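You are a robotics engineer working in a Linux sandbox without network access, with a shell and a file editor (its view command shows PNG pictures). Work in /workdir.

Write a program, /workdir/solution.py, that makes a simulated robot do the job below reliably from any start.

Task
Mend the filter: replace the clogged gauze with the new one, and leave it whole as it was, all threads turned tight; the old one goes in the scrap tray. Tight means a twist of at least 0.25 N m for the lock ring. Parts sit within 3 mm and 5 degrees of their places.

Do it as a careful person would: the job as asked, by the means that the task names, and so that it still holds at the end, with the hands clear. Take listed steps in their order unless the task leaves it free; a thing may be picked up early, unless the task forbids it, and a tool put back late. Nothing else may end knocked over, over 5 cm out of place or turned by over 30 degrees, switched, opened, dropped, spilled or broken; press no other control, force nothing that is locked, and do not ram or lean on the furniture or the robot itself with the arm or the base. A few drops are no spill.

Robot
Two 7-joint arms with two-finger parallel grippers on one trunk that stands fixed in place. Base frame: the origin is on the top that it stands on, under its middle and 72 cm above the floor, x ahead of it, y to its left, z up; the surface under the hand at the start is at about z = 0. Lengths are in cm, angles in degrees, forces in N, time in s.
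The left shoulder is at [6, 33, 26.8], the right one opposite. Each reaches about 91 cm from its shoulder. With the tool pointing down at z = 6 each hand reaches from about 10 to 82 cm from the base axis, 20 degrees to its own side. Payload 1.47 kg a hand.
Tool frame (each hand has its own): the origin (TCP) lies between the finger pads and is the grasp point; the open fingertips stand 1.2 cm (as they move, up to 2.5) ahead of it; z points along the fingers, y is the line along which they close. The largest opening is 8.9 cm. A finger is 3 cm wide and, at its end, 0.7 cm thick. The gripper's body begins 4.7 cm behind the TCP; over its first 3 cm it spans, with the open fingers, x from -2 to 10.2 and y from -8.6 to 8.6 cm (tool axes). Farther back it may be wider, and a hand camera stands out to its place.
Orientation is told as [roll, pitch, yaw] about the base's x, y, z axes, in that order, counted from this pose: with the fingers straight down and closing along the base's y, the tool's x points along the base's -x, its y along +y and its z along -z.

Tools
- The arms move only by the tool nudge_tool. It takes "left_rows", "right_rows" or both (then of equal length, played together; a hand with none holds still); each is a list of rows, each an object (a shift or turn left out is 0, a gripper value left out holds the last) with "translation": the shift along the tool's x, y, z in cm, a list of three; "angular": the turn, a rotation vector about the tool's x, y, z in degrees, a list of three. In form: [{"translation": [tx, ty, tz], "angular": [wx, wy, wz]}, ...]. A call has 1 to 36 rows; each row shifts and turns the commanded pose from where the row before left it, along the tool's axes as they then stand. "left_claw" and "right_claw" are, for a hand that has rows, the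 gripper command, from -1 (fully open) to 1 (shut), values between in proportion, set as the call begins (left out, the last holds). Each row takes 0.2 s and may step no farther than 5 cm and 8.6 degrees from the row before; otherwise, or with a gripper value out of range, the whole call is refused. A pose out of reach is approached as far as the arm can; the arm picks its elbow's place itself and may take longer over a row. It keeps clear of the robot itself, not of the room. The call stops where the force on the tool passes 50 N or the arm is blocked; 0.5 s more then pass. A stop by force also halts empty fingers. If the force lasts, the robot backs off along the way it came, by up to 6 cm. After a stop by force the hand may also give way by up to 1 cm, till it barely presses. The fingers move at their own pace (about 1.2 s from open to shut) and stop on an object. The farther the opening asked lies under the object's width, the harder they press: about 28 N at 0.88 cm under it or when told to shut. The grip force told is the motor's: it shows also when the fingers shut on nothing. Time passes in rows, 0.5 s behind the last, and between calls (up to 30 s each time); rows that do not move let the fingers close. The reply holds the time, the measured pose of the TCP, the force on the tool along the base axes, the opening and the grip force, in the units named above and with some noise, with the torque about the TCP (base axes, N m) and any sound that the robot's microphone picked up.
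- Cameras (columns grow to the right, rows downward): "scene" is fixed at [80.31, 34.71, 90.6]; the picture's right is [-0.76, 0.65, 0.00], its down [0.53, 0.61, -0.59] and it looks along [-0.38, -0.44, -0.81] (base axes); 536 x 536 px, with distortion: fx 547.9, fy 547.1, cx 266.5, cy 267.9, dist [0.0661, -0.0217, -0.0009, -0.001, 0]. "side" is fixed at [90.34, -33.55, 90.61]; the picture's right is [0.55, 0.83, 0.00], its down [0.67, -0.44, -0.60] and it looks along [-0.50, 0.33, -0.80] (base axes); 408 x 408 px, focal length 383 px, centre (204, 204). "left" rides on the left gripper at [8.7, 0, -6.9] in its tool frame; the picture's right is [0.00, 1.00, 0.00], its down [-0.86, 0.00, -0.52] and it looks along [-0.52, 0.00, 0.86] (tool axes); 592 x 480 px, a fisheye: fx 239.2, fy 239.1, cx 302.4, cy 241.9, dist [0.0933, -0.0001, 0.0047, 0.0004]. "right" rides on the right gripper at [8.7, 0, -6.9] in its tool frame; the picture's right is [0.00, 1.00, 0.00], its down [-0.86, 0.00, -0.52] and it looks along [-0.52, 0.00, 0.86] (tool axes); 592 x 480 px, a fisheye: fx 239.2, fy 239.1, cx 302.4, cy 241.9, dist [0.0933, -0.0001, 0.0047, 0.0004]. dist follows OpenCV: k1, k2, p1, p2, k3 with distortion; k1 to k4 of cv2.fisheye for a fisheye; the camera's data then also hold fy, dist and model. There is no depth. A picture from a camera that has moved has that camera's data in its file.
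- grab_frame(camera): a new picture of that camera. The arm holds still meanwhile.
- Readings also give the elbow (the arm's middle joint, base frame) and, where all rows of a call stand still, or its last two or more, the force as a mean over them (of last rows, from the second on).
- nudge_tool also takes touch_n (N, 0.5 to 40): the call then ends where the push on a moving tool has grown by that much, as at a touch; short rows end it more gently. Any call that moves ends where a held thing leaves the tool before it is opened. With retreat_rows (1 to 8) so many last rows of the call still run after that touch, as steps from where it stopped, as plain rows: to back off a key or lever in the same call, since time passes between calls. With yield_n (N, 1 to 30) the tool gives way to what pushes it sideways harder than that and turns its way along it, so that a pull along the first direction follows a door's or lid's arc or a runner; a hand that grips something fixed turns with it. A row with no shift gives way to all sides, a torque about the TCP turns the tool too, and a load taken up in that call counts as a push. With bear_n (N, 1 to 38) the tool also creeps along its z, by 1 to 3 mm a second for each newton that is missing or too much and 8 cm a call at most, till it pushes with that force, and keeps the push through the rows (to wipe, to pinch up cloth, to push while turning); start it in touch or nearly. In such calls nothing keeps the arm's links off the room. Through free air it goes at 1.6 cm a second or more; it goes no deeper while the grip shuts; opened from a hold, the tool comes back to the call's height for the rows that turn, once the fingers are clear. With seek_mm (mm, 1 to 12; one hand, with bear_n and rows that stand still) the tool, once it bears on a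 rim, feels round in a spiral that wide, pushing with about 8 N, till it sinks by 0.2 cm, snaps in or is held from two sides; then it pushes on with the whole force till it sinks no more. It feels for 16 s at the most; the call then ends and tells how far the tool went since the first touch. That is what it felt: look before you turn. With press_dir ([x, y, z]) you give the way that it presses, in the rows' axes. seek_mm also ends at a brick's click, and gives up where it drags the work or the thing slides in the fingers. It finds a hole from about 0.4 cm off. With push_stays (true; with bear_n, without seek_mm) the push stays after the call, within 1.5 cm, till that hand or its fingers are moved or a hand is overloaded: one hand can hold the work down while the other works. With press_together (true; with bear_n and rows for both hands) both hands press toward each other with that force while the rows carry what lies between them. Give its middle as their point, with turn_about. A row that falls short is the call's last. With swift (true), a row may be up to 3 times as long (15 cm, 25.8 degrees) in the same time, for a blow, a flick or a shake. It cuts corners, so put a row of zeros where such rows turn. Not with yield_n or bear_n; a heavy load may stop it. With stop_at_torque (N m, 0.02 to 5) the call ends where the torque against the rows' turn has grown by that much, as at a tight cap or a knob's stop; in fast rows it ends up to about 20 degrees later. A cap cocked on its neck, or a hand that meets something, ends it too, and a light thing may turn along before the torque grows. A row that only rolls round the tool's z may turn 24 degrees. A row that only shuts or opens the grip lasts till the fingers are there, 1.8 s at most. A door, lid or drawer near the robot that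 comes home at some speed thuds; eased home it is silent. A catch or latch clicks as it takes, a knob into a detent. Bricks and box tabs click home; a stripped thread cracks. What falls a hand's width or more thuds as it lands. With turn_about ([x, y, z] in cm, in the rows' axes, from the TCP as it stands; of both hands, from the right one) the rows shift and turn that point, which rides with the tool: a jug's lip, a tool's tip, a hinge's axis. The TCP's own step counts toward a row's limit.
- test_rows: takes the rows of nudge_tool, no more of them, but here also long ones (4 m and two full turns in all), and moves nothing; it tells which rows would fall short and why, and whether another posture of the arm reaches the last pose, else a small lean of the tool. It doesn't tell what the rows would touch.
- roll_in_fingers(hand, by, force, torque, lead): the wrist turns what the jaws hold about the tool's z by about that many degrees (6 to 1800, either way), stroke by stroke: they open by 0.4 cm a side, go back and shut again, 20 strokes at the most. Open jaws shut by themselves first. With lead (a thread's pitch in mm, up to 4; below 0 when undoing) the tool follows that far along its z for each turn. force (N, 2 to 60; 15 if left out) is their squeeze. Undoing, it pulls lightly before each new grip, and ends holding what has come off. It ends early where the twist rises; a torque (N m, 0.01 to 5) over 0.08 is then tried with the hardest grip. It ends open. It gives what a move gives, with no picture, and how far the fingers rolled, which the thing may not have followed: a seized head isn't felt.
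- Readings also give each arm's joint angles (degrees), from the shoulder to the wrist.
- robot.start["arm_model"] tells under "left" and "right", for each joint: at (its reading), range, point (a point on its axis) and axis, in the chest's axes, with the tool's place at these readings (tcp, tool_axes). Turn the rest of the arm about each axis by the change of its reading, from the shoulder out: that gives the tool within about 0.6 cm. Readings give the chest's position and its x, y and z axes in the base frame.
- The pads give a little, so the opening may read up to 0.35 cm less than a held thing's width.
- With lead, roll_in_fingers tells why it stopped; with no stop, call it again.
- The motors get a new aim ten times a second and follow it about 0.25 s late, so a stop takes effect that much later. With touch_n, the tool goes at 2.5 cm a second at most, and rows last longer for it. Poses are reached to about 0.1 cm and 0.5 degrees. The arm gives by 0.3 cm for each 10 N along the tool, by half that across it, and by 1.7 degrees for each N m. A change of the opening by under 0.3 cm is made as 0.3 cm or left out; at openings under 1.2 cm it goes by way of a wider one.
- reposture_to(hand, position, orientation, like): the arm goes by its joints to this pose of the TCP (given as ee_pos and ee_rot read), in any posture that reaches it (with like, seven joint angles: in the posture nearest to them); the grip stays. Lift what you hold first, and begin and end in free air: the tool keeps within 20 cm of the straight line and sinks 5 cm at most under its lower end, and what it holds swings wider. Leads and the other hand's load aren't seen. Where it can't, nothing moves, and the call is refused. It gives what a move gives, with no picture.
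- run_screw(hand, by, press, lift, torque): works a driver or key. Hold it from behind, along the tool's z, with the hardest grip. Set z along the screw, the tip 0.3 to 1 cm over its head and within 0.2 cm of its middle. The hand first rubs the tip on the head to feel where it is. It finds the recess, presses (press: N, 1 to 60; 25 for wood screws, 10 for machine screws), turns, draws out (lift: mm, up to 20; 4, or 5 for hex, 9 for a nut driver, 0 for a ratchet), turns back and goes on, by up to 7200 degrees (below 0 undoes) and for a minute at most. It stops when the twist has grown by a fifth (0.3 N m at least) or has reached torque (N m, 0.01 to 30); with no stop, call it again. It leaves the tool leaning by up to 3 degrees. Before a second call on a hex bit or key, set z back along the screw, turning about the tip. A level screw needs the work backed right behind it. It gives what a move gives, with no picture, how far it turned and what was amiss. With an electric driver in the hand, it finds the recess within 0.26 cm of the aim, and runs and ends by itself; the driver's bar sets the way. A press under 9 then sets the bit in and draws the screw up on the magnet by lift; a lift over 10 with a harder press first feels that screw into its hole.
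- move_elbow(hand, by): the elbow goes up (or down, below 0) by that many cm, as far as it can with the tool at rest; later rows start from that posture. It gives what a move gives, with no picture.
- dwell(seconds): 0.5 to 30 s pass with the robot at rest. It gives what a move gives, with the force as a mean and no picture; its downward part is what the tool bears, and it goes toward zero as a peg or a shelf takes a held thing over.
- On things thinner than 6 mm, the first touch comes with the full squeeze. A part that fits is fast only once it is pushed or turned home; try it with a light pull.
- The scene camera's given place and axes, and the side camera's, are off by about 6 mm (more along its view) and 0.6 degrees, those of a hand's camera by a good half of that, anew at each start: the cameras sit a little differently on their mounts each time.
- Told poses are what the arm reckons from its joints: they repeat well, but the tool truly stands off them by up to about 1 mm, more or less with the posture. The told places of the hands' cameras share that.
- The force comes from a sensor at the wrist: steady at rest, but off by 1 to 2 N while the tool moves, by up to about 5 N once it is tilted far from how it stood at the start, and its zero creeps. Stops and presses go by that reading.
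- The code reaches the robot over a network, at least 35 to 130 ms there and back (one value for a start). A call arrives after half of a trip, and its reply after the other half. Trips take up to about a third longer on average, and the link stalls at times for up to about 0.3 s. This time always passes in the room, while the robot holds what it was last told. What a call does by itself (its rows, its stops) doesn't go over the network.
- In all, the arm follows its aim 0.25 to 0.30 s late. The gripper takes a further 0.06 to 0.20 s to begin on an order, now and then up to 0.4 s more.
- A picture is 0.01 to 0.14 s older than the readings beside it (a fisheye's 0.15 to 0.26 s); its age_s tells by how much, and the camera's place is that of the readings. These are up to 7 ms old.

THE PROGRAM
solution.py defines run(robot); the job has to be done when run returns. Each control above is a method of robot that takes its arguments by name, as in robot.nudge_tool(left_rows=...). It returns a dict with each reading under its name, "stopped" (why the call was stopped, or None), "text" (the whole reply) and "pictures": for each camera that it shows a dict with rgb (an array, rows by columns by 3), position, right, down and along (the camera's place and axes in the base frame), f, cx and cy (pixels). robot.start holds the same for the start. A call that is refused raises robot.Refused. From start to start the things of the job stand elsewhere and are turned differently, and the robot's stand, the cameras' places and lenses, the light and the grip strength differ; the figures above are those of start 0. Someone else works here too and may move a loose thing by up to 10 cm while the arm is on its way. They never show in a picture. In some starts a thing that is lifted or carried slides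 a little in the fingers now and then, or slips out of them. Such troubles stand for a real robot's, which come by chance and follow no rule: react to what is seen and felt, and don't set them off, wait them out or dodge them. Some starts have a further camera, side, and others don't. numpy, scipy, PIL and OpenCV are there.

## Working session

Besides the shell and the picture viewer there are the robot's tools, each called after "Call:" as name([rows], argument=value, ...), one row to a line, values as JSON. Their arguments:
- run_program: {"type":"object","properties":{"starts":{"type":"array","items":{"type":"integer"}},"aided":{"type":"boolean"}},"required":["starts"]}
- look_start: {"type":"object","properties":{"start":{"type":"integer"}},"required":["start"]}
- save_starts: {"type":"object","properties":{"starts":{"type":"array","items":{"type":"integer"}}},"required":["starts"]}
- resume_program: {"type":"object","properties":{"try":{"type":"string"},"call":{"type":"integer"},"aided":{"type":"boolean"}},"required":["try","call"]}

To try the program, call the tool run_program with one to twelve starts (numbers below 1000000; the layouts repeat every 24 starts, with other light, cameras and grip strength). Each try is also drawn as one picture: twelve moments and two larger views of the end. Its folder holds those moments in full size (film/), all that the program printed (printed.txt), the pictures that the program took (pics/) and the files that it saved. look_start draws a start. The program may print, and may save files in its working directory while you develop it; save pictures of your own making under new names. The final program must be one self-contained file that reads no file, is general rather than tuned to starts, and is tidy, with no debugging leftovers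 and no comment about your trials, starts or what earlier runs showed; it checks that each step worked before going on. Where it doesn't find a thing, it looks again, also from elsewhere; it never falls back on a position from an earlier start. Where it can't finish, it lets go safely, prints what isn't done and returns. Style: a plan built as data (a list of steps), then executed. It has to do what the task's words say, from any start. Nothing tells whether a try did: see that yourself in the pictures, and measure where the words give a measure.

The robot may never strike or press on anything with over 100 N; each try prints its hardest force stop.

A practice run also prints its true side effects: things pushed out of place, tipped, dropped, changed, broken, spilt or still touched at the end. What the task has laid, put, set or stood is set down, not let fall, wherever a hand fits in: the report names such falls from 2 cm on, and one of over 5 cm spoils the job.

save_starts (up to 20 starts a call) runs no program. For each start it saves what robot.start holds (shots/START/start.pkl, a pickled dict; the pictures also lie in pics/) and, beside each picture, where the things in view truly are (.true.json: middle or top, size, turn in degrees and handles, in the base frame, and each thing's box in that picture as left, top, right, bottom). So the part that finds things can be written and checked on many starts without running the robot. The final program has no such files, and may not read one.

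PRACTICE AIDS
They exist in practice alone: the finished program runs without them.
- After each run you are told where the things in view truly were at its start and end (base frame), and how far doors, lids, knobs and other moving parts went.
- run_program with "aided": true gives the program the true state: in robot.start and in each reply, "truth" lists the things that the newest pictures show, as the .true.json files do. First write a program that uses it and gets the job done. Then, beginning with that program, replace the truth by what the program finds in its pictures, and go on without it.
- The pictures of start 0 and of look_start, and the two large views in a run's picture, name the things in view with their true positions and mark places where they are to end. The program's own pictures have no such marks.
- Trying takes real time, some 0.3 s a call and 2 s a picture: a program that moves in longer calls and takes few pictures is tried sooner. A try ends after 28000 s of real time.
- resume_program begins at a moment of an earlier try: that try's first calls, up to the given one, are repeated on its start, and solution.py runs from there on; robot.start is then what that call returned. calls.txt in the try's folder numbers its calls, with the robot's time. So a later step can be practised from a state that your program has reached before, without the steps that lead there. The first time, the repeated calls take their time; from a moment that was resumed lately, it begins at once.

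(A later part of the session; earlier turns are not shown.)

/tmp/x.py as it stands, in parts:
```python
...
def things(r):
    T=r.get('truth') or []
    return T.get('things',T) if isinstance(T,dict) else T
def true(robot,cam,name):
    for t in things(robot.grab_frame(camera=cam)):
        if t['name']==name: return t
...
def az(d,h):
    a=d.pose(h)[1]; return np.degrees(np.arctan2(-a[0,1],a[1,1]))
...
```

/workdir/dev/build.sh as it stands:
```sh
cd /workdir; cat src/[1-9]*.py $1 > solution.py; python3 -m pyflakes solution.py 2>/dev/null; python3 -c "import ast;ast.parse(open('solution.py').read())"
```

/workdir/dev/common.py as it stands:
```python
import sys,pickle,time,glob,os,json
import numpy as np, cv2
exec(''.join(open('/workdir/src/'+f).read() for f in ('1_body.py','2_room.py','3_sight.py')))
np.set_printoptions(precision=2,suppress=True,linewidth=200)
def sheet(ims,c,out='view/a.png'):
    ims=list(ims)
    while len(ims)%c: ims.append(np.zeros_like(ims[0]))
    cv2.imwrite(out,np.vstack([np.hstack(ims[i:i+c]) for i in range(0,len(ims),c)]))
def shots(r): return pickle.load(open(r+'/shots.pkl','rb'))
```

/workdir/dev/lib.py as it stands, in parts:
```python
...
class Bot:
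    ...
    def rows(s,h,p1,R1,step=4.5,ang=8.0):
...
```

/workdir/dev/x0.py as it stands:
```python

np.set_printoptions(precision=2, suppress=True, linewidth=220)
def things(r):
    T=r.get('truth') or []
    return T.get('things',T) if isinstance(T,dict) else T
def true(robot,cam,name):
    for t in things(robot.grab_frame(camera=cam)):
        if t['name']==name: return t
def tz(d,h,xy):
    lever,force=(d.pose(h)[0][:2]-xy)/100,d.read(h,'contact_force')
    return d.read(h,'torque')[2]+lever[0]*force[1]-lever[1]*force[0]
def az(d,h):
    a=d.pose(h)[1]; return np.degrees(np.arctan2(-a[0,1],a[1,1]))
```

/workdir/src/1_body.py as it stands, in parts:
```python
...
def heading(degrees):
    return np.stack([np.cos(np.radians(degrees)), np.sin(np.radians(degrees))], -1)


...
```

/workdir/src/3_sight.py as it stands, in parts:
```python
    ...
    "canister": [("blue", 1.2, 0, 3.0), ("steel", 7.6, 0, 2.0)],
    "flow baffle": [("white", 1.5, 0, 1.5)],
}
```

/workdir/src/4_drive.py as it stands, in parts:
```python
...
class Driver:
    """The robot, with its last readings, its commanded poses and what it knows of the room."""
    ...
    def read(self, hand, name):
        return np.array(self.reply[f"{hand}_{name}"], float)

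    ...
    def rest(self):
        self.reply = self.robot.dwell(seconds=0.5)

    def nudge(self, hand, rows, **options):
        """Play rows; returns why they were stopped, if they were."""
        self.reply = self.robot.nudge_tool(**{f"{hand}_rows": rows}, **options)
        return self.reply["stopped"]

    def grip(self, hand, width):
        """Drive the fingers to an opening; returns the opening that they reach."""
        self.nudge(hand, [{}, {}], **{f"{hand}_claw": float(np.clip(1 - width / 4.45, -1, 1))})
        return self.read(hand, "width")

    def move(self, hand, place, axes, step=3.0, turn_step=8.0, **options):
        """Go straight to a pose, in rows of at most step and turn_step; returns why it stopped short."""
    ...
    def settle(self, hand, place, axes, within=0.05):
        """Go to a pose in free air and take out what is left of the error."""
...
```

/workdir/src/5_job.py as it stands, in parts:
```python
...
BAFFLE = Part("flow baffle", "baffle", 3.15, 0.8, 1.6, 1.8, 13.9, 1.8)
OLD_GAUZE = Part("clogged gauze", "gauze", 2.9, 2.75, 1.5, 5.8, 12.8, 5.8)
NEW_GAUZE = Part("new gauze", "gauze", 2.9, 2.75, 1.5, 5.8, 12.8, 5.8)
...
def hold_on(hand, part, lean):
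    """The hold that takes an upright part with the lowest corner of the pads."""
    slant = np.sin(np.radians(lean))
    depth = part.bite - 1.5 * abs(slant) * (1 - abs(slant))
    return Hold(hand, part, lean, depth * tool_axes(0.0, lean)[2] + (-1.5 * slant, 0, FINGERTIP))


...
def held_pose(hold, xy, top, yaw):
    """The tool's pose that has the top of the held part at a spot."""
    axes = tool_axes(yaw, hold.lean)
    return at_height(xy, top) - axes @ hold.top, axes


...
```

```bash
cd /workdir; python3 -c "
import json
for t in json.load(open('shots/0/pics/000_scene.true.json'))['things'] if isinstance(json.load(open('shots/0/pics/000_scene.true.json')),dict) else json.load(open('shots/0/pics/000_scene.true.json')): print(t)
"; cat runs/034_start24/printed.txt
cat > dev/g1.py <<'E'
exec(open('/workdir/dev/common.py').read())
ims=[]
for r in sorted(glob.glob('runs/034_*'))+['runs/031_start1','runs/031_start11']:
    S=shots(r)
    for s in S:
        if s.get('hold') and s['hold'][1][0]=='flow baffle':
            im=cv2.imdecode(s['pic']['jpg'],1)[...,::-1]
            g=[t for t in s['truth'] if t['name']=='clogged gauze']
            print(r,s['n'],s['pose'][0],[(t['centre'],t['tilt']) for t in g])
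            im=np.ascontiguousarray(im[120:440,140:460]); cv2.putText(im,r[-7:],(5,20),0,0.7,(0,0,255),2); ims.append(im); break
sheet(ims,5)
E
python3 dev/g1.py
```

```text
{'name': 'gauze', 'centre': [50.5, -20.4, 2.9], 'size': [2.9, 2.9, 5.8], 'yaw': -143.0, 'tilt': 0, 'foot_top_z': [0.0, 5.8], 'box': [186, 261, 203, 290]}
{'name': 'filter canister', 'centre': [41.0, -15.0, 11.3], 'size': [5.0, 5.0, 7.8], 'yaw': 90.0, 'tilt': 0, 'foot_top_z': [7.4, 15.2], 'box': [235, 219, 260, 258]}
{'name': 'magnet rod', 'centre': [41.0, -15.0, 13.9], 'size': [2.4, 2.4, 6.1], 'yaw': 90.0, 'tilt': 0, 'foot_top_z': [10.8, 16.9], 'box': [241, 216, 255, 231]}
{'name': 'lock ring', 'centre': [41.0, -15.0, 7.3], 'size': [5.9, 5.9, 2.3], 'yaw': 90.0, 'tilt': 0, 'foot_top_z': [6.2, 8.5], 'box': [233, 242, 264, 269]}
{'name': 'scrap', 'top': [45.6, 16.0, 0.4], 'size': [13.4, 10.4], 'yaw': 111.0}
{'name': 'magnet stand', 'centre': [37.0, -39.0, 1.5], 'size': [4.8, 4.8, 3.0], 'yaw': 90.0, 'tilt': 0, 'foot_top_z': [0.0, 3.0], 'box': [181, 183, 205, 208]}
{'name': 'leaflet', 'centre': [20.0, 4.4, 13.3], 'size': [42.0, 19.3, 26.5], 'yaw': 100.0, 'tilt': 0, 'foot_top_z': [0.0, 26.5], 'box': [280, 117, 540, 371]}
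{'name': 'scrap tray', 'centre': [45.6, 16.0, 1.3], 'size': [14.0, 11.0, 2.5], 'yaw': 111.0, 'tilt': 0, 'foot_top_z': [0.0, 2.5], 'box': [299, 352, 395, 440]}
Trouble with the step 'put the clogged gauze in the scrap tray': the clogged gauze is not in the fingers.
Trouble with the step 'put the clogged gauze in the scrap tray': the clogged gauze is not in the fingers.
Trouble with the step 'put the clogged gauze in the scrap tray': the clogged gauze is not in the fingers.
Trouble with the step 'put the clogged gauze in the scrap tray': the clogged gauze is not in the fingers.
Not done: put the clogged gauze in the scrap tray; fit the new gauze; fit the flow baffle; fit the canister and ring; run the lock ring on; tighten the lock ring; fit the magnet rod; take the hands away.
calls 275 t 459 cpu 18
runs/034_start24 199 [ 41.02 -15.09  22.91] [([40.9, -15.1, 17.2], 1)]
runs/034_start26 197 [ 40.84 -14.97  22.92] [([41.0, -15.0, 9.9], 0)]
runs/034_start27 219 [ 20.99 -15.03  23.  ] [([21.0, -15.0, 9.9], 0)]
runs/034_start28 279 [21.17 25.06 22.88] [([21.0, 25.0, 9.9], 0)]
runs/034_start29 259 [  8.97 -14.85  22.87] [([9.0, -15.0, 9.9], 0)]
runs/034_start31 228 [15.93 10.05 22.82] [([15.9, 10.0, 9.9], 0)]
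runs/034_start33 249 [ 41.09 -14.95  22.87] [([41.1, -15.0, 9.9], 0)]
runs/034_start36 233 [16.14 19.81 22.88] [([16.0, 19.9, 9.9], 0)]
runs/034_start38 315 [11.16 14.98 22.99] [([11.0, 14.9, 17.4], 1)]
runs/034_start39 255 [  9.07 -14.81  22.92] [([9.0, -15.0, 9.9], 0)]
runs/034_start41 321 [ 8.78 15.07 22.85] [([8.9, 15.1, 17.2], 1)]
runs/034_start45 416 [ 5.8  14.92 22.89] [([6.0, 15.1, 9.9], 0)]
runs/031_start1 253 [  8.98 -15.    22.89] [([9.0, -15.0, 9.9], 0)]
runs/031_start11 220 [41.24 -5.05 22.94] [([41.0, -5.1, 9.9], 0)]
```

View /workdir/view/a.png

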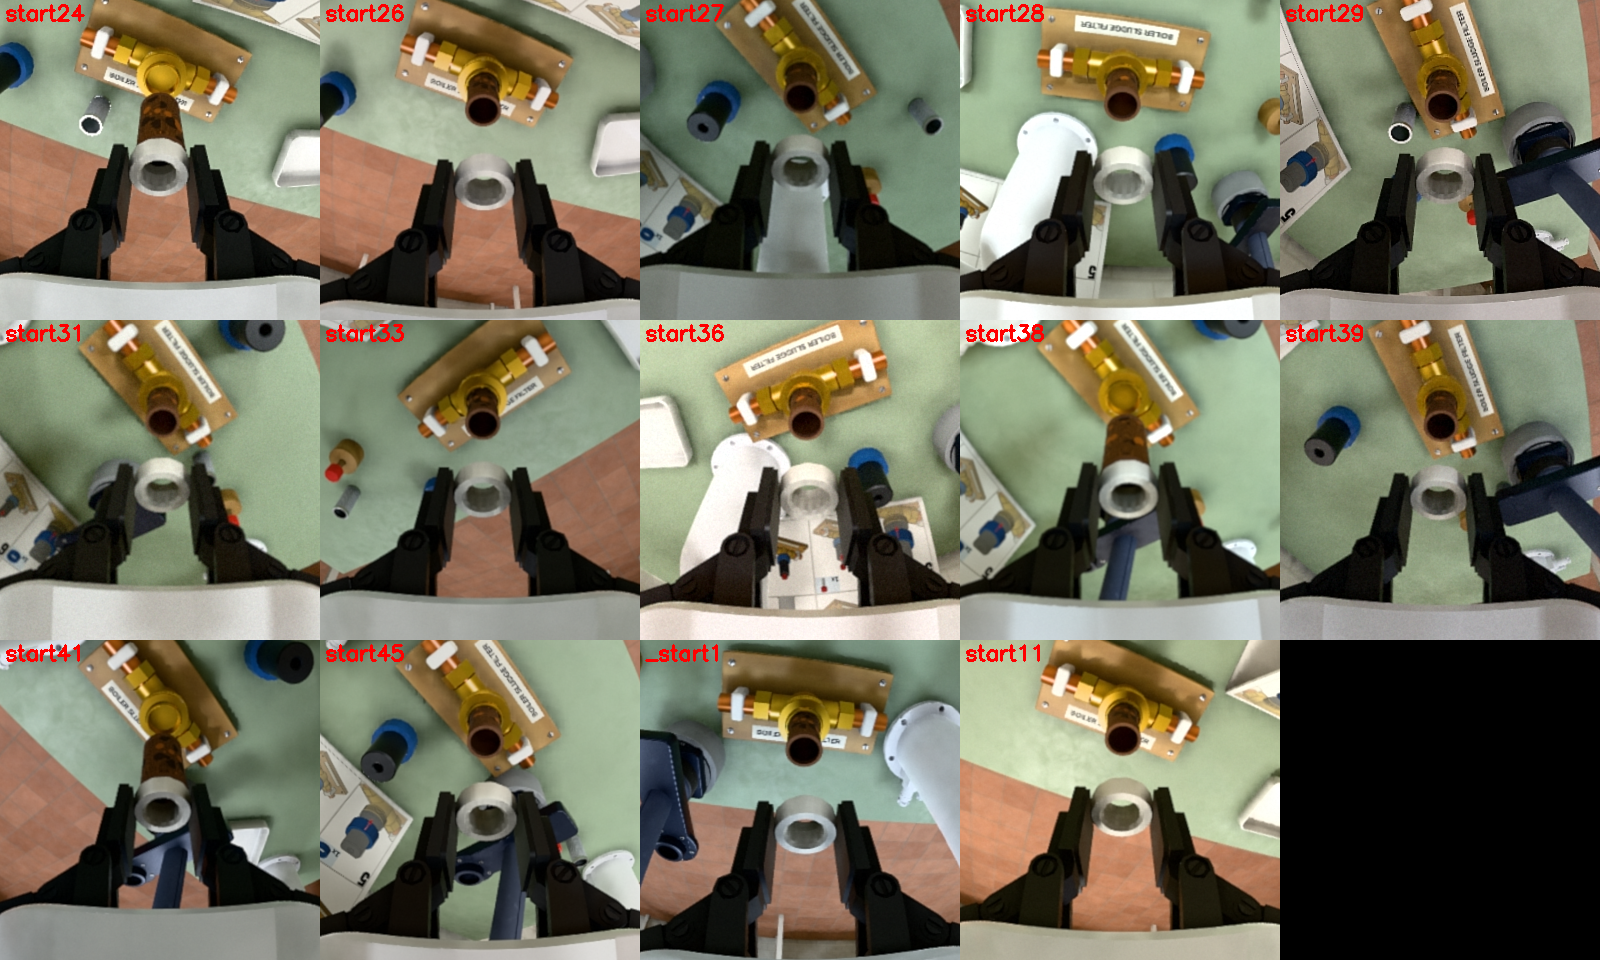

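```bash
cd /workdir; cat > dev/g2.py <<'E'
exec(open('/workdir/dev/common.py').read())
for r in sorted(glob.glob('runs/034_*'))+['runs/031_start1','runs/031_start11']:
    S=shots(r)
    for i,s in enumerate(S):
        if s.get('hold') and s['hold'][1][0]=='flow baffle':
            f=lambda s:[(t['name'][:4],t['centre'],t['yaw'],t['tilt']) for t in s['truth'] if t['name'] in('clogged gauze','flow baffle')]
            print(r[-7:],f(S[i-1]),'->',f(s),'off',s['off']); break
E
python3 dev/g2.py
cat > dev/x3.py <<'E'

def run(robot):
    d=Driver(robot); h='right'
    def st(tag):
        T={t['name']:t for t in things(robot.grab_frame(camera=h))}
        print('   ',tag,[(n[:4],T[n]['centre'],T[n]['yaw'],T[n]['tilt']) for n in ('flow baffle','clogged gauze') if n in T],'F',d.read(h,'contact_force'),'T',d.read(h,'torque'),flush=True)
        return T
    hold=hold_on(h,BAFFLE,0.0); yaw0=az(d,h)
    T=st('start')
    xy0=np.array([41.07,-15.09])
    for twist,off in ((23,(0,0)),(0,(0,0)),(-23,(0,0)),(11,(0,0)),(23,(-0.1,0.1)),(0,(0,0))):
        xy=xy0+off; yaw=yaw0
        pose=lambda lift: held_pose(hold,xy,13.9+lift,yaw)
        print('twist',twist,'off',off)
        d.settle(h,*pose(1.6),within=0.15); d.move(h,*pose(0),step=0.5,touch_n=3); d.settle(h,*pose(0))
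        d.grip(h,2.7); st('gripped')
        if twist:
            yaw+=twist; d.move(h,*pose(-0.08),turn_step=2.0); st('twisted')
        d.move(h,*pose(0.95),step=0.1,touch_n=5); d.rest(); T=st('lifted')
        d.move(h,*pose(-0.5),step=0.15,touch_n=2); print('   short',d.pose(h)[0][2]-pose(0)[0][2])
        d.grip(h,5.35); d.move(h,*pose(1.6),step=0.6); st('released')
E
cat dev/x0.py dev/x3.py > /tmp/x.py; sh dev/build.sh /tmp/x.py
```

```text
start24 [('flow', [41.0, -15.0, 13.0], 90.0, 0), ('clog', [41.0, -15.0, 9.9], 90.0, 0)] -> [('flow', [40.9, -15.2, 20.4], 112.0, 1), ('clog', [40.9, -15.1, 17.2], 112.0, 1)] off [ 0.15 -0.06  0.01]
start26 [('flow', [41.0, -15.0, 13.0], 90.0, 0), ('clog', [41.0, -15.0, 9.9], 90.0, 0)] -> [('flow', [40.9, -15.0, 20.4], 112.0, 0), ('clog', [41.0, -15.0, 9.9], 96.0, 0)] off [-0.03 -0.05  0.02]
start27 [('flow', [21.0, -15.0, 13.0], 90.0, 0), ('clog', [21.0, -15.0, 9.9], 90.0, 0)] -> [('flow', [21.0, -15.0, 20.6], 113.0, 0), ('clog', [21.0, -15.0, 9.9], 90.0, 0)] off [ 0.03 -0.01 -0.1 ]
start28 [('flow', [21.0, 25.0, 13.0], 90.0, 0), ('clog', [21.0, 25.0, 9.9], 90.0, 0)] -> [('flow', [21.0, 25.0, 20.4], 112.0, 0), ('clog', [21.0, 25.0, 9.9], 93.0, 0)] off [-0.17  0.04 -0.02]
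start29 [('flow', [9.0, -15.0, 13.0], -90.0, 0), ('clog', [9.0, -15.0, 9.9], -90.0, 0)] -> [('flow', [8.9, -14.9, 20.4], -67.0, 0), ('clog', [9.0, -15.0, 9.9], -87.0, 0)] off [ 0.06  0.05 -0.03]
start31 [('flow', [16.0, 10.0, 13.0], 90.0, 0), ('clog', [16.0, 10.0, 9.9], 90.0, 0)] -> [('flow', [15.9, 10.0, 20.4], 112.0, 0), ('clog', [15.9, 10.0, 9.9], 96.0, 0)] off [-0.06  0.01 -0.08]
start33 [('flow', [41.0, -15.0, 13.0], 90.0, 0), ('clog', [41.0, -15.0, 9.9], 90.0, 0)] -> [('flow', [41.0, -15.0, 20.4], 112.0, 0), ('clog', [41.1, -15.0, 9.9], 96.0, 0)] off [ 0.05 -0.09 -0.03]
start36 [('flow', [16.1, 19.9, 13.0], 90.0, 0), ('clog', [16.0, 20.0, 9.9], 90.0, 0)] -> [('flow', [16.0, 19.8, 20.4], 113.0, 0), ('clog', [16.0, 19.9, 9.9], 94.0, 0)] off [-0.12  0.07 -0.02]
start38 [('flow', [11.0, 15.0, 13.0], 90.0, 0), ('clog', [11.0, 15.0, 9.9], 90.0, 0)] -> [('flow', [11.1, 14.8, 20.5], 112.0, 0), ('clog', [11.0, 14.9, 17.4], 112.0, 1)] off [-0.17  0.05 -0.01]
start39 [('flow', [9.0, -15.0, 13.0], -90.0, 0), ('clog', [9.0, -15.0, 9.9], -90.0, 0)] -> [('flow', [9.0, -15.0, 20.4], -67.0, 0), ('clog', [9.0, -15.0, 9.9], -89.0, 0)] off [ 0.19 -0.01  0.02]
start41 [('flow', [9.0, 15.0, 13.0], -90.0, 0), ('clog', [9.0, 15.0, 9.9], -90.0, 0)] -> [('flow', [8.9, 15.1, 20.3], -67.0, 0), ('clog', [8.9, 15.1, 17.2], -67.0, 1)] off [0.1  0.08 0.05]
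start45 [('flow', [6.0, 15.0, 13.0], 90.0, 0), ('clog', [6.0, 15.0, 9.9], 90.0, 0)] -> [('flow', [5.9, 15.1, 20.4], 112.0, 0), ('clog', [6.0, 15.1, 9.9], 94.0, 0)] off [ 0.2  -0.04 -0.01]
_start1 [('flow', [9.0, -15.0, 13.0], -90.0, 0), ('clog', [9.0, -15.0, 9.9], -90.0, 0)] -> [('flow', [9.0, -14.9, 20.4], -68.0, 0), ('clog', [9.0, -15.0, 9.9], -89.0, 0)] off [ 0.04 -0.1  -0.01]
start11 [('flow', [41.0, -5.0, 13.0], 90.0, 0), ('clog', [41.0, -5.0, 9.9], 90.0, 0)] -> [('flow', [41.0, -5.1, 20.4], 113.0, 0), ('clog', [41.0, -5.1, 9.9], 95.0, 0)] off [0.25 0.04 0.04]
```

Call:
resume_program(try="runs/034_start24", call=180, aided=true)

```text
start 24: the program ran to its end; ended at 472 s after 121 calls; force stops 0; side effects: none; picture: runs/035_start24/film.png
truly, at the start (base frame, cm): gauze middle [50.5, -20.4, 2.9], turned -143.0 degrees; filter canister middle [41.0, -15.0, 11.3], turned 90.0 degrees; magnet rod middle [41.0, -15.0, 13.9], turned 90.0 degrees; lock ring middle [41.0, -15.0, 7.3], turned 90.0 degrees; scrap top [45.6, 16.0, 0.4], turned 111.0 degrees; leaflet middle [20.0, 4.4, 13.3], turned 100.0 degrees; magnet stand middle [37.0, -39.0, 1.5], turned 90.0 degrees; scrap tray middle [45.6, 16.0, 1.3], turned 111.0 degrees
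truly, at the end (base frame, cm): gauze middle [50.5, -20.4, 2.9], turned -143.0 degrees; flow baffle middle [41.1, -15.1, 13.0], turned 124.0 degrees; filter canister middle [49.0, -34.0, 3.9], turned 7.0 degrees; magnet rod middle [37.1, -39.1, 3.6], turned -61.0 degrees; lock ring middle [48.9, -34.0, 1.2], turned 38.0 degrees; clogged gauze middle [41.1, -15.0, 9.9], turned 92.0 degrees; scrap top [45.6, 16.0, 0.4], turned 111.0 degrees; magnet stand middle [37.1, -39.0, 1.5], turned 90.0 degrees; leaflet middle [20.0, 4.4, 13.3], turned 100.0 degrees; scrap tray middle [45.6, 16.0, 1.3], turned 111.0 degrees
   lifted [('flow', [41.0, -15.2, 13.6], 114.0, 0), ('clog', [41.0, -15.1, 10.5], 113.0, 0)] F [0.3 0.1 0. ] T [ 0.02 -0.06 -0.01]
   short 0.620000000000001
    released [('flow', [41.0, -15.1, 13.0], 113.0, 0), ('clog', [41.0, -15.1, 9.9], 112.0, 0)] F [0.  0.4 0.3] T [-0.05 -0.01 -0.01]
twist -23 off (0, 0)
    gripped [('flow', [41.0, -15.2, 13.0], 113.0, 0), ('clog', [41.0, -15.1, 9.9], 112.0, 0)] F [-0.1  0.4  0.6] T [-0.05 -0.03  0.  ]
    twisted [('flow', [41.0, -15.1, 13.0], 90.0, 0), ('clog', [41.0, -15.0, 9.9], 91.0, 0)] F [-0.6  0.1  0. ] T [ 0.03 -0.09 -0.01]
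    lifted [('flow', [41.0, -15.1, 14.1], 90.0, 0), ('clog', [41.0, -15.0, 10.9], 90.0, 1)] F [ 0.1 -0.1 -0.1] T [ 0.03 -0.01 -0.01]
   short 0.16999999999999993
    released [('flow', [41.0, -15.1, 13.0], 90.0, 0), ('clog', [41.0, -15.0, 9.9], 89.0, 0)] F [-0.4 -0.1  0.7] T [ 0.03 -0.07 -0.01]
twist 11 off (0, 0)
    gripped [('flow', [41.0, -15.2, 13.0], 90.0, 0), ('clog', [41.0, -15.1, 9.9], 89.0, 0)] F [0.1 0.3 0.6] T [-0.03 -0.01  0.  ]
    twisted [('flow', [40.9, -15.1, 13.0], 101.0, 0), ('clog', [41.0, -15.1, 9.9], 90.0, 0)] F [-0.2  0.1  0.5] T [ 0.02 -0.04 -0.01]
    lifted [('flow', [40.9, -15.1, 14.0], 101.0, 0), ('clog', [41.0, -15.1, 9.9], 90.0, 0)] F [ 0.   0.1 -0.2] T [ 0.   -0.01 -0.01]
   short -0.03999999999999915
    released [('flow', [41.0, -15.1, 13.0], 101.0, 0), ('clog', [41.0, -15.1, 9.9], 90.0, 0)] F [-0.4  0.2  0.1] T [-0.03 -0.08 -0.01]
twist 23 off (-0.1, 0.1)
    gripped [('flow', [41.0, -15.1, 13.0], 101.0, 0), ('clog', [41.0, -15.1, 9.9], 90.0, 0)] F [-0.1  0.2  0. ] T [-0.01 -0.03 -0.01]
    twisted [('flow', [41.2, -15.0, 13.0], 124.0, 0), ('clog', [41.1, -15.0, 9.9], 93.0, 0)] F [-0.9 -0.2  3.2] T [ 0.01 -0.1  -0.01]
    lifted [('flow', [41.2, -15.0, 13.9], 124.0, 0), ('clog', [41.1, -15.0, 9.9], 92.0, 0)] F [-0.5  0.2 -0.2] T [-0.02 -0.09 -0.01]
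   short -0.019999999999999574
    released [('flow', [41.1, -15.0, 13.0], 124.0, 0), ('clog', [41.1, -15.0, 9.9], 92.0, 0)] F [-0.3  0.   0. ] T [ 0.01 -0.06 -0.01]
twist 0 off (0, 0)
    gripped [('flow', [41.1, -15.1, 13.0], 124.0, 1), ('clog', [41.1, -15.0, 9.9], 92.0, 0)] F [-0.4  0.3  0.2] T [-0.04 -0.07  0.  ]
    lifted [('flow', [41.1, -15.2, 13.9], 124.0, 1), ('clog', [41.1, -15.0, 9.9], 92.0, 0)] F [-0.2  0.1  0. ] T [-0.01 -0.05 -0.01]
   short 0.02999999999999936
    released [('flow', [41.1, -15.1, 13.0], 124.0, 0), ('clog', [41.1, -15.0, 9.9], 92.0, 0)] F [ 0.   0.  -0.2] T [ 0.   -0.01 -0.01]
```

```bash
cd /workdir; cat runs/035_start24/printed.txt
```

```text
    start [('flow', [41.0, -15.0, 13.0], 90.0, 0), ('clog', [41.0, -15.0, 9.9], 90.0, 0)] F [-0.6  0.   0.4] T [ 0.01 -0.11 -0.01]
twist 23 off (0, 0)
    gripped [('flow', [41.0, -15.1, 13.0], 90.0, 0), ('clog', [41.0, -15.0, 9.9], 90.0, 0)] F [0.  0.  0.3] T [ 0.02 -0.03 -0.01]
    twisted [('flow', [41.1, -15.2, 13.0], 112.0, 1), ('clog', [41.1, -15.1, 9.9], 113.0, 1)] F [-1.5 -1.   2.9] T [ 0.01 -0.08 -0.03]
    lifted [('flow', [41.1, -15.1, 13.9], 112.0, 1), ('clog', [41.1, -15.0, 10.8], 112.0, 1)] F [-0.2  0.1 -0.1] T [-0.01 -0.04 -0.01]
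   short 0.11999999999999922
    released [('flow', [41.0, -15.1, 13.0], 114.0, 0), ('clog', [41.0, -15.1, 9.9], 114.0, 0)] F [-0.2  0.2 -0.1] T [-0.02 -0.04  0.  ]
twist 0 off (0, 0)
    gripped [('flow', [41.0, -15.2, 13.0], 114.0, 0), ('clog', [41.0, -15.1, 9.9], 114.0, 0)] F [-0.5  0.2  0.7] T [-0.03 -0.08  0.  ]
    lifted [('flow', [41.0, -15.2, 13.6], 114.0, 0), ('clog', [41.0, -15.1, 10.5], 113.0, 0)] F [0.3 0.1 0. ] T [ 0.02 -0.06 -0.01]
   short 0.620000000000001
    released [('flow', [41.0, -15.1, 13.0], 113.0, 0), ('clog', [41.0, -15.1, 9.9], 112.0, 0)] F [0.  0.4 0.3] T [-0.05 -0.01 -0.01]
twist -23 off (0, 0)
    gripped [('flow', [41.0, -15.2, 13.0], 113.0, 0), ('clog', [41.0, -15.1, 9.9], 112.0, 0)] F [-0.1  0.4  0.6] T [-0.05 -0.03  0.  ]
    twisted [('flow', [41.0, -15.1, 13.0], 90.0, 0), ('clog', [41.0, -15.0, 9.9], 91.0, 0)] F [-0.6  0.1  0. ] T [ 0.03 -0.09 -0.01]
    lifted [('flow', [41.0, -15.1, 14.1], 90.0, 0), ('clog', [41.0, -15.0, 10.9], 90.0, 1)] F [ 0.1 -0.1 -0.1] T [ 0.03 -0.01 -0.01]
   short 0.16999999999999993
    released [('flow', [41.0, -15.1, 13.0], 90.0, 0), ('clog', [41.0, -15.0, 9.9], 89.0, 0)] F [-0.4 -0.1  0.7] T [ 0.03 -0.07 -0.01]
twist 11 off (0, 0)
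    gripped [('flow', [41.0, -15.2, 13.0], 90.0, 0), ('clog', [41.0, -15.1, 9.9], 89.0, 0)] F [0.1 0.3 0.6] T [-0.03 -0.01  0.  ]
    twisted [('flow', [40.9, -15.1, 13.0], 101.0, 0), ('clog', [41.0, -15.1, 9.9], 90.0, 0)] F [-0.2  0.1  0.5] T [ 0.02 -0.04 -0.01]
    lifted [('flow', [40.9, -15.1, 14.0], 101.0, 0), ('clog', [41.0, -15.1, 9.9], 90.0, 0)] F [ 0.   0.1 -0.2] T [ 0.   -0.01 -0.01]
   short -0.03999999999999915
    released [('flow', [41.0, -15.1, 13.0], 101.0, 0), ('clog', [41.0, -15.1, 9.9], 90.0, 0)] F [-0.4  0.2  0.1] T [-0.03 -0.08 -0.01]
twist 23 off (-0.1, 0.1)
    gripped [('flow', [41.0, -15.1, 13.0], 101.0, 0), ('clog', [41.0, -15.1, 9.9], 90.0, 0)] F [-0.1  0.2  0. ] T [-0.01 -0.03 -0.01]
    twisted [('flow', [41.2, -15.0, 13.0], 124.0, 0), ('clog', [41.1, -15.0, 9.9], 93.0, 0)] F [-0.9 -0.2  3.2] T [ 0.01 -0.1  -0.01]
    lifted [('flow', [41.2, -15.0, 13.9], 124.0, 0), ('clog', [41.1, -15.0, 9.9], 92.0, 0)] F [-0.5  0.2 -0.2] T [-0.02 -0.09 -0.01]
   short -0.019999999999999574
    released [('flow', [41.1, -15.0, 13.0], 124.0, 0), ('clog', [41.1, -15.0, 9.9], 92.0, 0)] F [-0.3  0.   0. ] T [ 0.01 -0.06 -0.01]
twist 0 off (0, 0)
    gripped [('flow', [41.1, -15.1, 13.0], 124.0, 1), ('clog', [41.1, -15.0, 9.9], 92.0, 0)] F [-0.4  0.3  0.2] T [-0.04 -0.07  0.  ]
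    lifted [('flow', [41.1, -15.2, 13.9], 124.0, 1), ('clog', [41.1, -15.0, 9.9], 92.0, 0)] F [-0.2  0.1  0. ] T [-0.01 -0.05 -0.01]
   short 0.02999999999999936
    released [('flow', [41.1, -15.1, 13.0], 124.0, 0), ('clog', [41.1, -15.0, 9.9], 92.0, 0)] F [ 0.   0.  -0.2] T [ 0.   -0.01 -0.01]
```

```bash
cd /workdir; cat > dev/x4.py <<'E'

def run(robot):
    d=Driver(robot); h='right'; rng=np.random.default_rng(1)
    def st(tag):
        T={t['name']:t for t in things(robot.grab_frame(camera=h))}
        b,g=T['flow baffle'],T['clogged gauze']
        print('   ',tag,'baffle',b['centre'],b['tilt'],'gauze',g['centre'],g['tilt'],'rel',b['yaw']-g['yaw'],'F',d.read(h,'contact_force'),'w',d.read(h,'width'),flush=True)
        return b,g
    def path(poses,**o):
        start,now=d.aim[h]; rows=[]
        for p,a in poses:
            rows.append({'translation':(now.T@(p-start)).tolist(),'angular':Rotation.from_matrix(now.T@a).as_rotvec(degrees=True).tolist()}); start,now=p,a
        d.aim[h]=(start,now); return d.nudge(h,rows,**o)
    yaw=az(d,h); xy0=np.array([41.03,-15.03])
    for trial in range(12):
        bite=(0.8,1.7)[trial%2]; method=(trial//2)%3
        hold=hold_on(h,BAFFLE._replace(bite=bite),0.0)
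        xy=xy0+rng.normal(0,0.07,2)
        pose=lambda lift,off=0.0,t=0.0: held_pose(hold,xy+off,13.9+lift,yaw+t)
        print('trial',trial,'bite',bite,'method',method,'off',xy-xy0)
        d.settle(h,*pose(bite+0.8),within=0.15); d.move(h,*pose(0),step=0.5,touch_n=3); d.settle(h,*pose(0))
        d.grip(h,2.7)
        d.move(h,*pose(0.5),step=0.1,touch_n=5); d.rest(); b,g=st('lifted')
        if g['centre'][2]>10.1:
            if method==0: path([pose(0.5,0.3*min(k/3,1,(24-k)/3)*heading(k*30.)) for k in range(1,25)])
            if method==1: path([pose(0.5,0.45*min(k/3,1,(24-k)/3)*heading(k*30.)) for k in range(1,25)])
            if method==2: path([pose(0.5,0.3*min(k/3,1,(24-k)/3)*heading(k*30.),15*np.sin(k*np.pi/12)) for k in range(1,25)])
            d.rest(); st('wiggled')
        d.move(h,*pose(1.0),step=0.1,touch_n=5); d.rest(); b,g=st('higher')
        yaw-=b['yaw']-g['yaw']; d.move(h,*pose(1.0))
        d.move(h,*pose(-0.5),step=0.15,touch_n=2); print('   short %.2f'%(d.pose(h)[0][2]-pose(0)[0][2]))
        d.grip(h,5.35); d.move(h,*pose(bite+0.8),step=0.6); b,g=st('released')
        if abs(b['centre'][2]-13)>0.2: return
E
cat dev/x0.py dev/x4.py > /tmp/x.py; sh dev/build.sh /tmp/x.py
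```

```text
(no output)
```

Call:
resume_program(try="runs/034_start24", call=180, aided=true)

```text
start 24: the program ran to its end; ended at 609 s after 238 calls; force stops 0; side effects: none; picture: runs/036_start24/film.png
truly, at the start (base frame, cm): gauze middle [50.5, -20.4, 2.9], turned -143.0 degrees; filter canister middle [41.0, -15.0, 11.3], turned 90.0 degrees; magnet rod middle [41.0, -15.0, 13.9], turned 90.0 degrees; lock ring middle [41.0, -15.0, 7.3], turned 90.0 degrees; scrap top [45.6, 16.0, 0.4], turned 111.0 degrees; leaflet middle [20.0, 4.4, 13.3], turned 100.0 degrees; magnet stand middle [37.0, -39.0, 1.5], turned 90.0 degrees; scrap tray middle [45.6, 16.0, 1.3], turned 111.0 degrees
truly, at the end (base frame, cm): gauze middle [50.5, -20.4, 2.9], turned -143.0 degrees; flow baffle middle [41.0, -15.1, 13.0], turned 88.0 degrees; filter canister middle [49.0, -34.0, 3.9], turned 7.0 degrees; magnet rod middle [37.1, -39.1, 3.6], turned -61.0 degrees; lock ring middle [48.9, -34.0, 1.2], turned 38.0 degrees; clogged gauze middle [40.9, -15.1, 9.9], turned 88.0 degrees; scrap top [45.6, 16.0, 0.4], turned 111.0 degrees; magnet stand middle [37.1, -39.0, 1.5], turned 90.0 degrees; leaflet middle [20.0, 4.4, 13.3], turned 100.0 degrees; scrap tray middle [45.6, 16.0, 1.3], turned 111.0 degrees
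73
    released baffle [41.1, -15.0, 13.0] 0 gauze [41.1, -15.1, 9.9] 0 rel 0.0 F [-0.1 -0.2 -0.3] w 5.32
trial 6 bite 0.8 method 0 off [-0.05 -0.01]
    lifted baffle [41.0, -15.1, 13.5] 0 gauze [41.1, -15.1, 9.9] 0 rel -1.0 F [ 0.1 -0.3  0.2] w 3.15
    higher baffle [41.0, -15.1, 14.0] 0 gauze [41.1, -15.1, 9.9] 0 rel -1.0 F [-0.7  0.   0. ] w 3.15
   short -0.03
    released baffle [41.0, -15.1, 13.0] 0 gauze [41.1, -15.1, 9.9] 0 rel 0.0 F [-0.5  0.1 -0.2] w 5.35
trial 7 bite 1.7 method 0 off [-0.03  0.04]
    lifted baffle [40.8, -15.1, 13.5] 1 gauze [40.9, -15.1, 10.3] 1 rel -1.0 F [0.  0.8 0. ] w 3.11
    wiggled baffle [40.9, -15.1, 13.5] 0 gauze [41.0, -15.0, 9.9] 0 rel 0.0 F [-0.4  0.   0.3] w 3.11
    higher baffle [40.9, -15.1, 14.0] 0 gauze [40.9, -15.0, 10.3] 1 rel 0.0 F [-0.3 -0.1 -0.2] w 3.11
   short 0.56
    released baffle [40.9, -15.1, 13.0] 0 gauze [40.9, -15.0, 9.9] 0 rel 0.0 F [-0.4  0.   0.2] w 5.32
trial 8 bite 0.8 method 1 off [ 0.   -0.02]
    lifted baffle [40.9, -15.1, 13.4] 0 gauze [40.9, -15.0, 9.9] 0 rel -1.0 F [-0.2  0.4 -0.1] w 3.15
    higher baffle [40.9, -15.1, 13.9] 0 gauze [40.9, -15.1, 10.2] 0 rel -1.0 F [-0.1  0.2 -0.5] w 3.15
   short 0.52
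    released baffle [40.9, -15.1, 13.0] 0 gauze [40.9, -15.1, 9.9] 0 rel 0.0 F [-0.2  0.2  0.4] w 5.35
trial 9 bite 1.7 method 1 off [-0.05 -0.02]
    lifted baffle [40.9, -15.1, 13.5] 0 gauze [40.9, -15.1, 9.9] 0 rel 0.0 F [-0.4  0.2  0. ] w 3.11
    higher baffle [40.9, -15.1, 14.0] 0 gauze [40.9, -15.1, 9.9] 0 rel 0.0 F [-0.6  0.  -0.2] w 3.11
   short 0.51
    released baffle [40.9, -15.1, 13.0] 0 gauze [41.0, -15.0, 9.9] 0 rel 0.0 F [-0.5  0.2 -0.4] w 5.32
trial 10 bite 0.8 method 2 off [ 0.   -0.02]
    lifted baffle [40.8, -15.1, 13.5] 1 gauze [40.9, -15.0, 10.4] 0 rel 1.0 F [-0.4  0.  -0.2] w 3.11
    wiggled baffle [40.8, -15.1, 13.5] 1 gauze [40.9, -15.1, 9.9] 0 rel 0.0 F [-0.2 -0.1  0. ] w 3.11
    higher baffle [40.8, -15.1, 14.0] 1 gauze [40.9, -15.1, 10.4] 0 rel 0.0 F [ 0.1  0.3 -0.5] w 3.11
   short 0.47
    released baffle [40.9, -15.1, 13.0] 0 gauze [40.9, -15.0, 9.9] 0 rel -1.0 F [ 0.  -0.2 -0.3] w 5.35
trial 11 bite 1.7 method 2 off [0.09 0.07]
    lifted baffle [41.0, -15.0, 13.4] 0 gauze [41.0, -15.0, 10.1] 2 rel 0.0 F [-0.1 -0.3 -0.5] w 3.11
    higher baffle [41.0, -15.0, 13.9] 0 gauze [41.0, -15.0, 10.6] 2 rel -1.0 F [-0.5  0.1 -0.4] w 3.11
   short 0.24
    released baffle [41.0, -15.1, 13.0] 0 gauze [40.9, -15.1, 9.9] 0 rel 0.0 F [-0.4 -0.1  0.2] w 5.32
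```

```bash
cd /workdir; cat $(ls -d runs/* | tail -1)/printed.txt
```

```text
trial 0 bite 0.8 method 0 off [0.02 0.06]
    lifted baffle [41.0, -15.0, 13.5] 0 gauze [41.0, -15.0, 9.9] 0 rel 0.0 F [-0.8  0.1 -0.4] w 3.15
    higher baffle [41.0, -15.0, 13.9] 0 gauze [41.0, -15.0, 9.9] 0 rel 0.0 F [-0.6  0.  -0.2] w 3.15
   short 0.03
    released baffle [41.0, -15.0, 13.0] 0 gauze [41.0, -15.0, 9.9] 0 rel 0.0 F [-0.3  0.3 -0.1] w 5.35
trial 1 bite 1.7 method 0 off [ 0.02 -0.09]
    lifted baffle [41.0, -15.2, 13.5] 0 gauze [41.0, -15.1, 9.9] 0 rel 0.0 F [0.  0.2 0. ] w 3.11
    higher baffle [40.9, -15.2, 14.0] 0 gauze [41.0, -15.1, 9.9] 0 rel 0.0 F [-0.3  0.3 -0.4] w 3.11
   short 0.53
    released baffle [41.0, -15.1, 13.0] 0 gauze [41.0, -15.1, 9.9] 0 rel 0.0 F [-0.5 -0.3 -0.2] w 5.32
trial 2 bite 0.8 method 1 off [0.06 0.03]
    lifted baffle [41.0, -15.1, 13.4] 0 gauze [41.0, -15.1, 9.9] 0 rel -1.0 F [-0.3  0.   0.1] w 3.15
    higher baffle [40.9, -15.1, 13.9] 0 gauze [41.0, -15.1, 9.9] 0 rel -1.0 F [-0.2  0.5  0.3] w 3.15
   short -0.03
    released baffle [41.0, -15.0, 13.0] 0 gauze [41.0, -15.1, 9.9] 0 rel 0.0 F [-0.4  0.  -0.4] w 5.35
trial 3 bite 1.7 method 1 off [-0.04  0.04]
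    lifted baffle [41.0, -15.1, 13.5] 1 gauze [41.0, -15.1, 9.9] 0 rel 0.0 F [-0.1  0.  -0.1] w 3.11
    higher baffle [40.9, -15.1, 14.0] 0 gauze [41.0, -15.1, 9.9] 0 rel 0.0 F [-0.1 -0.1  0. ] w 3.11
   short -0.03
    released baffle [41.0, -15.1, 13.0] 0 gauze [41.0, -15.1, 9.9] 0 rel 0.0 F [ 0.  -0.2  0.2] w 5.32
trial 4 bite 0.8 method 2 off [0.03 0.02]
    lifted baffle [41.0, -15.0, 13.4] 0 gauze [41.0, -15.1, 9.9] 0 rel 0.0 F [-0.2 -0.1  0.3] w 3.15
    higher baffle [41.0, -15.0, 13.9] 0 gauze [41.0, -15.1, 9.9] 0 rel 0.0 F [-0.2 -0.1  0. ] w 3.15
   short 0.05
    released baffle [41.0, -15.0, 13.0] 0 gauze [41.0, -15.0, 9.9] 0 rel 0.0 F [-0.2  0.   0.1] w 5.35
trial 5 bite 1.7 method 2 off [0.   0.04]
    lifted baffle [41.1, -15.1, 13.5] 0 gauze [41.0, -15.1, 9.9] 0 rel 0.0 F [-0.2  0.1  0.3] w 3.11
    higher baffle [41.0, -15.1, 13.8] 0 gauze [41.0, -15.1, 10.2] 1 rel -2.0 F [-0.3 -0.6 -5.3] w 3.11
   short 0.73
    released baffle [41.1, -15.0, 13.0] 0 gauze [41.1, -15.1, 9.9] 0 rel 0.0 F [-0.1 -0.2 -0.3] w 5.32
trial 6 bite 0.8 method 0 off [-0.05 -0.01]
    lifted baffle [41.0, -15.1, 13.5] 0 gauze [41.1, -15.1, 9.9] 0 rel -1.0 F [ 0.1 -0.3  0.2] w 3.15
    higher baffle [41.0, -15.1, 14.0] 0 gauze [41.1, -15.1, 9.9] 0 rel -1.0 F [-0.7  0.   0. ] w 3.15
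   short -0.03
    released baffle [41.0, -15.1, 13.0] 0 gauze [41.1, -15.1, 9.9] 0 rel 0.0 F [-0.5  0.1 -0.2] w 5.35
trial 7 bite 1.7 method 0 off [-0.03  0.04]
    lifted baffle [40.8, -15.1, 13.5] 1 gauze [40.9, -15.1, 10.3] 1 rel -1.0 F [0.  0.8 0. ] w 3.11
    wiggled baffle [40.9, -15.1, 13.5] 0 gauze [41.0, -15.0, 9.9] 0 rel 0.0 F [-0.4  0.   0.3] w 3.11
    higher baffle [40.9, -15.1, 14.0] 0 gauze [40.9, -15.0, 10.3] 1 rel 0.0 F [-0.3 -0.1 -0.2] w 3.11
   short 0.56
    released baffle [40.9, -15.1, 13.0] 0 gauze [40.9, -15.0, 9.9] 0 rel 0.0 F [-0.4  0.   0.2] w 5.32
trial 8 bite 0.8 method 1 off [ 0.   -0.02]
    lifted baffle [40.9, -15.1, 13.4] 0 gauze [40.9, -15.0, 9.9] 0 rel -1.0 F [-0.2  0.4 -0.1] w 3.15
    higher baffle [40.9, -15.1, 13.9] 0 gauze [40.9, -15.1, 10.2] 0 rel -1.0 F [-0.1  0.2 -0.5] w 3.15
   short 0.52
    released baffle [40.9, -15.1, 13.0] 0 gauze [40.9, -15.1, 9.9] 0 rel 0.0 F [-0.2  0.2  0.4] w 5.35
trial 9 bite 1.7 method 1 off [-0.05 -0.02]
    lifted baffle [40.9, -15.1, 13.5] 0 gauze [40.9, -15.1, 9.9] 0 rel 0.0 F [-0.4  0.2  0. ] w 3.11
    higher baffle [40.9, -15.1, 14.0] 0 gauze [40.9, -15.1, 9.9] 0 rel 0.0 F [-0.6  0.  -0.2] w 3.11
   short 0.51
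    released baffle [40.9, -15.1, 13.0] 0 gauze [41.0, -15.0, 9.9] 0 rel 0.0 F [-0.5  0.2 -0.4] w 5.32
trial 10 bite 0.8 method 2 off [ 0.   -0.02]
    lifted baffle [40.8, -15.1, 13.5] 1 gauze [40.9, -15.0, 10.4] 0 rel 1.0 F [-0.4  0.  -0.2] w 3.11
    wiggled baffle [40.8, -15.1, 13.5] 1 gauze [40.9, -15.1, 9.9] 0 rel 0.0 F [-0.2 -0.1  0. ] w 3.11
    higher baffle [40.8, -15.1, 14.0] 1 gauze [40.9, -15.1, 10.4] 0 rel 0.0 F [ 0.1  0.3 -0.5] w 3.11
   short 0.47
    released baffle [40.9, -15.1, 13.0] 0 gauze [40.9, -15.0, 9.9] 0 rel -1.0 F [ 0.  -0.2 -0.3] w 5.35
trial 11 bite 1.7 method 2 off [0.09 0.07]
    lifted baffle [41.0, -15.0, 13.4] 0 gauze [41.0, -15.0, 10.1] 2 rel 0.0 F [-0.1 -0.3 -0.5] w 3.11
    higher baffle [41.0, -15.0, 13.9] 0 gauze [41.0, -15.0, 10.6] 2 rel -1.0 F [-0.5  0.1 -0.4] w 3.11
   short 0.24
    released baffle [41.0, -15.1, 13.0] 0 gauze [40.9, -15.1, 9.9] 0 rel 0.0 F [-0.4 -0.1  0.2] w 5.32
```

```bash
cd /workdir; cat > dev/x4.py <<'E'

def run(robot):
    d=Driver(robot); h='right'; rng=np.random.default_rng(2)
    def st(tag):
        T={t['name']:t for t in things(robot.grab_frame(camera=h))}
        b,g=T['flow baffle'],T['clogged gauze']
        print('   ',tag,'baffle',b['centre'],b['tilt'],'gauze',g['centre'],g['tilt'],'rel',b['yaw']-g['yaw'],'F',d.read(h,'contact_force'),'w',d.read(h,'width'),flush=True)
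        return b,g
    def path(poses,**o):
        start,now=d.aim[h]; rows=[]
        for p,a in poses:
            rows.append({'translation':(now.T@(p-start)).tolist(),'angular':Rotation.from_matrix(now.T@a).as_rotvec(degrees=True).tolist()}); start,now=p,a
        d.aim[h]=(start,now); return d.nudge(h,rows,**o)
    yaw=az(d,h); xy0=np.array([41.03,-15.03])
    for trial in range(30):
        bite=1.4; method=trial%2
        hold=hold_on(h,BAFFLE._replace(bite=bite),0.0)
        xy=xy0+rng.normal(0,0.08,2)
        pose=lambda lift,off=0.0,t=0.0: held_pose(hold,xy+off,13.9+lift,yaw+t)
        print('trial',trial,'bite',bite,'method',method,'off',xy-xy0)
        d.move(h,*pose(bite+0.8)); d.move(h,*pose(0),step=0.5,touch_n=3); d.settle(h,*pose(0))
        d.grip(h,2.7)
        d.move(h,*pose(0.25),step=0.1,touch_n=5)
        if method==0: path([pose(0.25,0.3*min(k/3,1,(24-k)/3)*heading(k*30.),23*k/24) for k in range(1,25)])
        if method==1: path([pose(0.25,0.0,23*k/12) for k in range(1,13)])
        yaw+=23
        s=d.move(h,*pose(1.05),step=0.1,touch_n=5); d.rest(); b,g=st('higher %s'%s)
        yaw-=b['yaw']-g['yaw']; d.move(h,*pose(1.05))
        d.move(h,*pose(-0.5),step=0.15,touch_n=2); print('   short %.2f'%(d.pose(h)[0][2]-pose(0)[0][2]))
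        d.grip(h,5.35); d.move(h,*pose(bite+0.8),step=0.6); yaw=az(d,h) if abs(yaw)<40 else 0.0
E
cat dev/x0.py dev/x4.py > /tmp/x.py; sh dev/build.sh /tmp/x.py; grep -h " put " runs/034*/log.txt | awk '{$1="";$2="";print}' | sed 's/short.*//' | sort | uniq -c | sort -k3,3 -k1,1nr | head -70
```

```text
     21   put canister [0. 0.] 
      5   put canister [0.13 0. ] 
      4   put canister [0.07 0.11] 
      3   put canister [ 0.07 -0.11] 
      3   put canister [ 0.08 -0.25] 
      3   put canister [ 0.21 -0.15] 
      3   put canister [-0.06 0.11] 
      3   put canister [-0.07 -0.11] 
      3   put canister [-0.08 -0.25] 
      3   put canister [-0.08 0.25] 
      3   put canister [-0.09 0.39] 
      3   put canister [-0.13 0. ] 
      3   put canister [-0.21 -0.15] 
      3   put canister [-0.21 0.15] 
      3   put canister [-0.25 0.31] 
      3   put canister [-0.26 0. ] 
      3   put canister [-0.36 -0.17] 
      3   put canister [-0.36 0.17] 
      3   put canister [-0.4 0. ] 
      3   put canister [0.08 0.25] 
      3   put canister [0.09 0.39] 
      3   put canister [0.21 0.15] 
      3   put canister [0.25 0.31] 
      3   put canister [0.26 0. ] 
      3   put canister [0.36 0.17] 
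      3   put canister [0.4 0. ] 
      2   put canister [ 0.09 -0.39] 
      2   put canister [ 0.25 -0.31] 
      2   put canister [ 0.36 -0.17] 
      2   put canister [-0.09 -0.39] 
      2   put canister [-0.25 -0.31] 
      9   put clogged gauze [0. 0.] 
     20   put flow baffle [0. 0.] 
      3   put flow baffle [0.13 0. ] 
      1   put flow baffle [-0.06 0.11] 
      1   put flow baffle [-0.13 0. ] 
      1   put flow baffle [0.07 0.11] 
     21   put magnet rod [0. 0.] 
      7   put magnet rod [0.07 0.11] 
      7   put magnet rod [0.13 0. ] 
      6   put magnet rod [-0.06 0.11] 
      6   put magnet rod [-0.07 -0.11] 
      6   put magnet rod [-0.13 0. ] 
      4   put magnet rod [ 0.07 -0.11] 
      4   put magnet rod [0.26 0. ] 
      3   put magnet rod [0.21 0.15] 
      2   put magnet rod [ 0.08 -0.25] 
      2   put magnet rod [ 0.21 -0.15] 
      2   put magnet rod [-0.08 -0.25] 
      2   put magnet rod [-0.08 0.25] 
      2   put magnet rod [-0.09 0.39] 
      2   put magnet rod [-0.21 -0.15] 
      2   put magnet rod [-0.21 0.15] 
      2   put magnet rod [-0.25 0.31] 
      2   put magnet rod [-0.26 0. ] 
      2   put magnet rod [-0.36 -0.17] 
      2   put magnet rod [-0.36 0.17] 
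      2   put magnet rod [-0.4 0. ] 
      2   put magnet rod [0.08 0.25] 
      2   put magnet rod [0.09 0.39] 
      2   put magnet rod [0.25 0.31] 
      2   put magnet rod [0.36 0.17] 
      2   put magnet rod [0.4 0. ] 
      1   put magnet rod [ 0.09 -0.39] 
      1   put magnet rod [ 0.25 -0.31] 
      1   put magnet rod [ 0.36 -0.17] 
      1   put magnet rod [-0.09 -0.39] 
      1   put magnet rod [-0.25 -0.31] 
      8   put new gauze [0. 0.] 
      3   put new gauze [0.07 0.11] 
```

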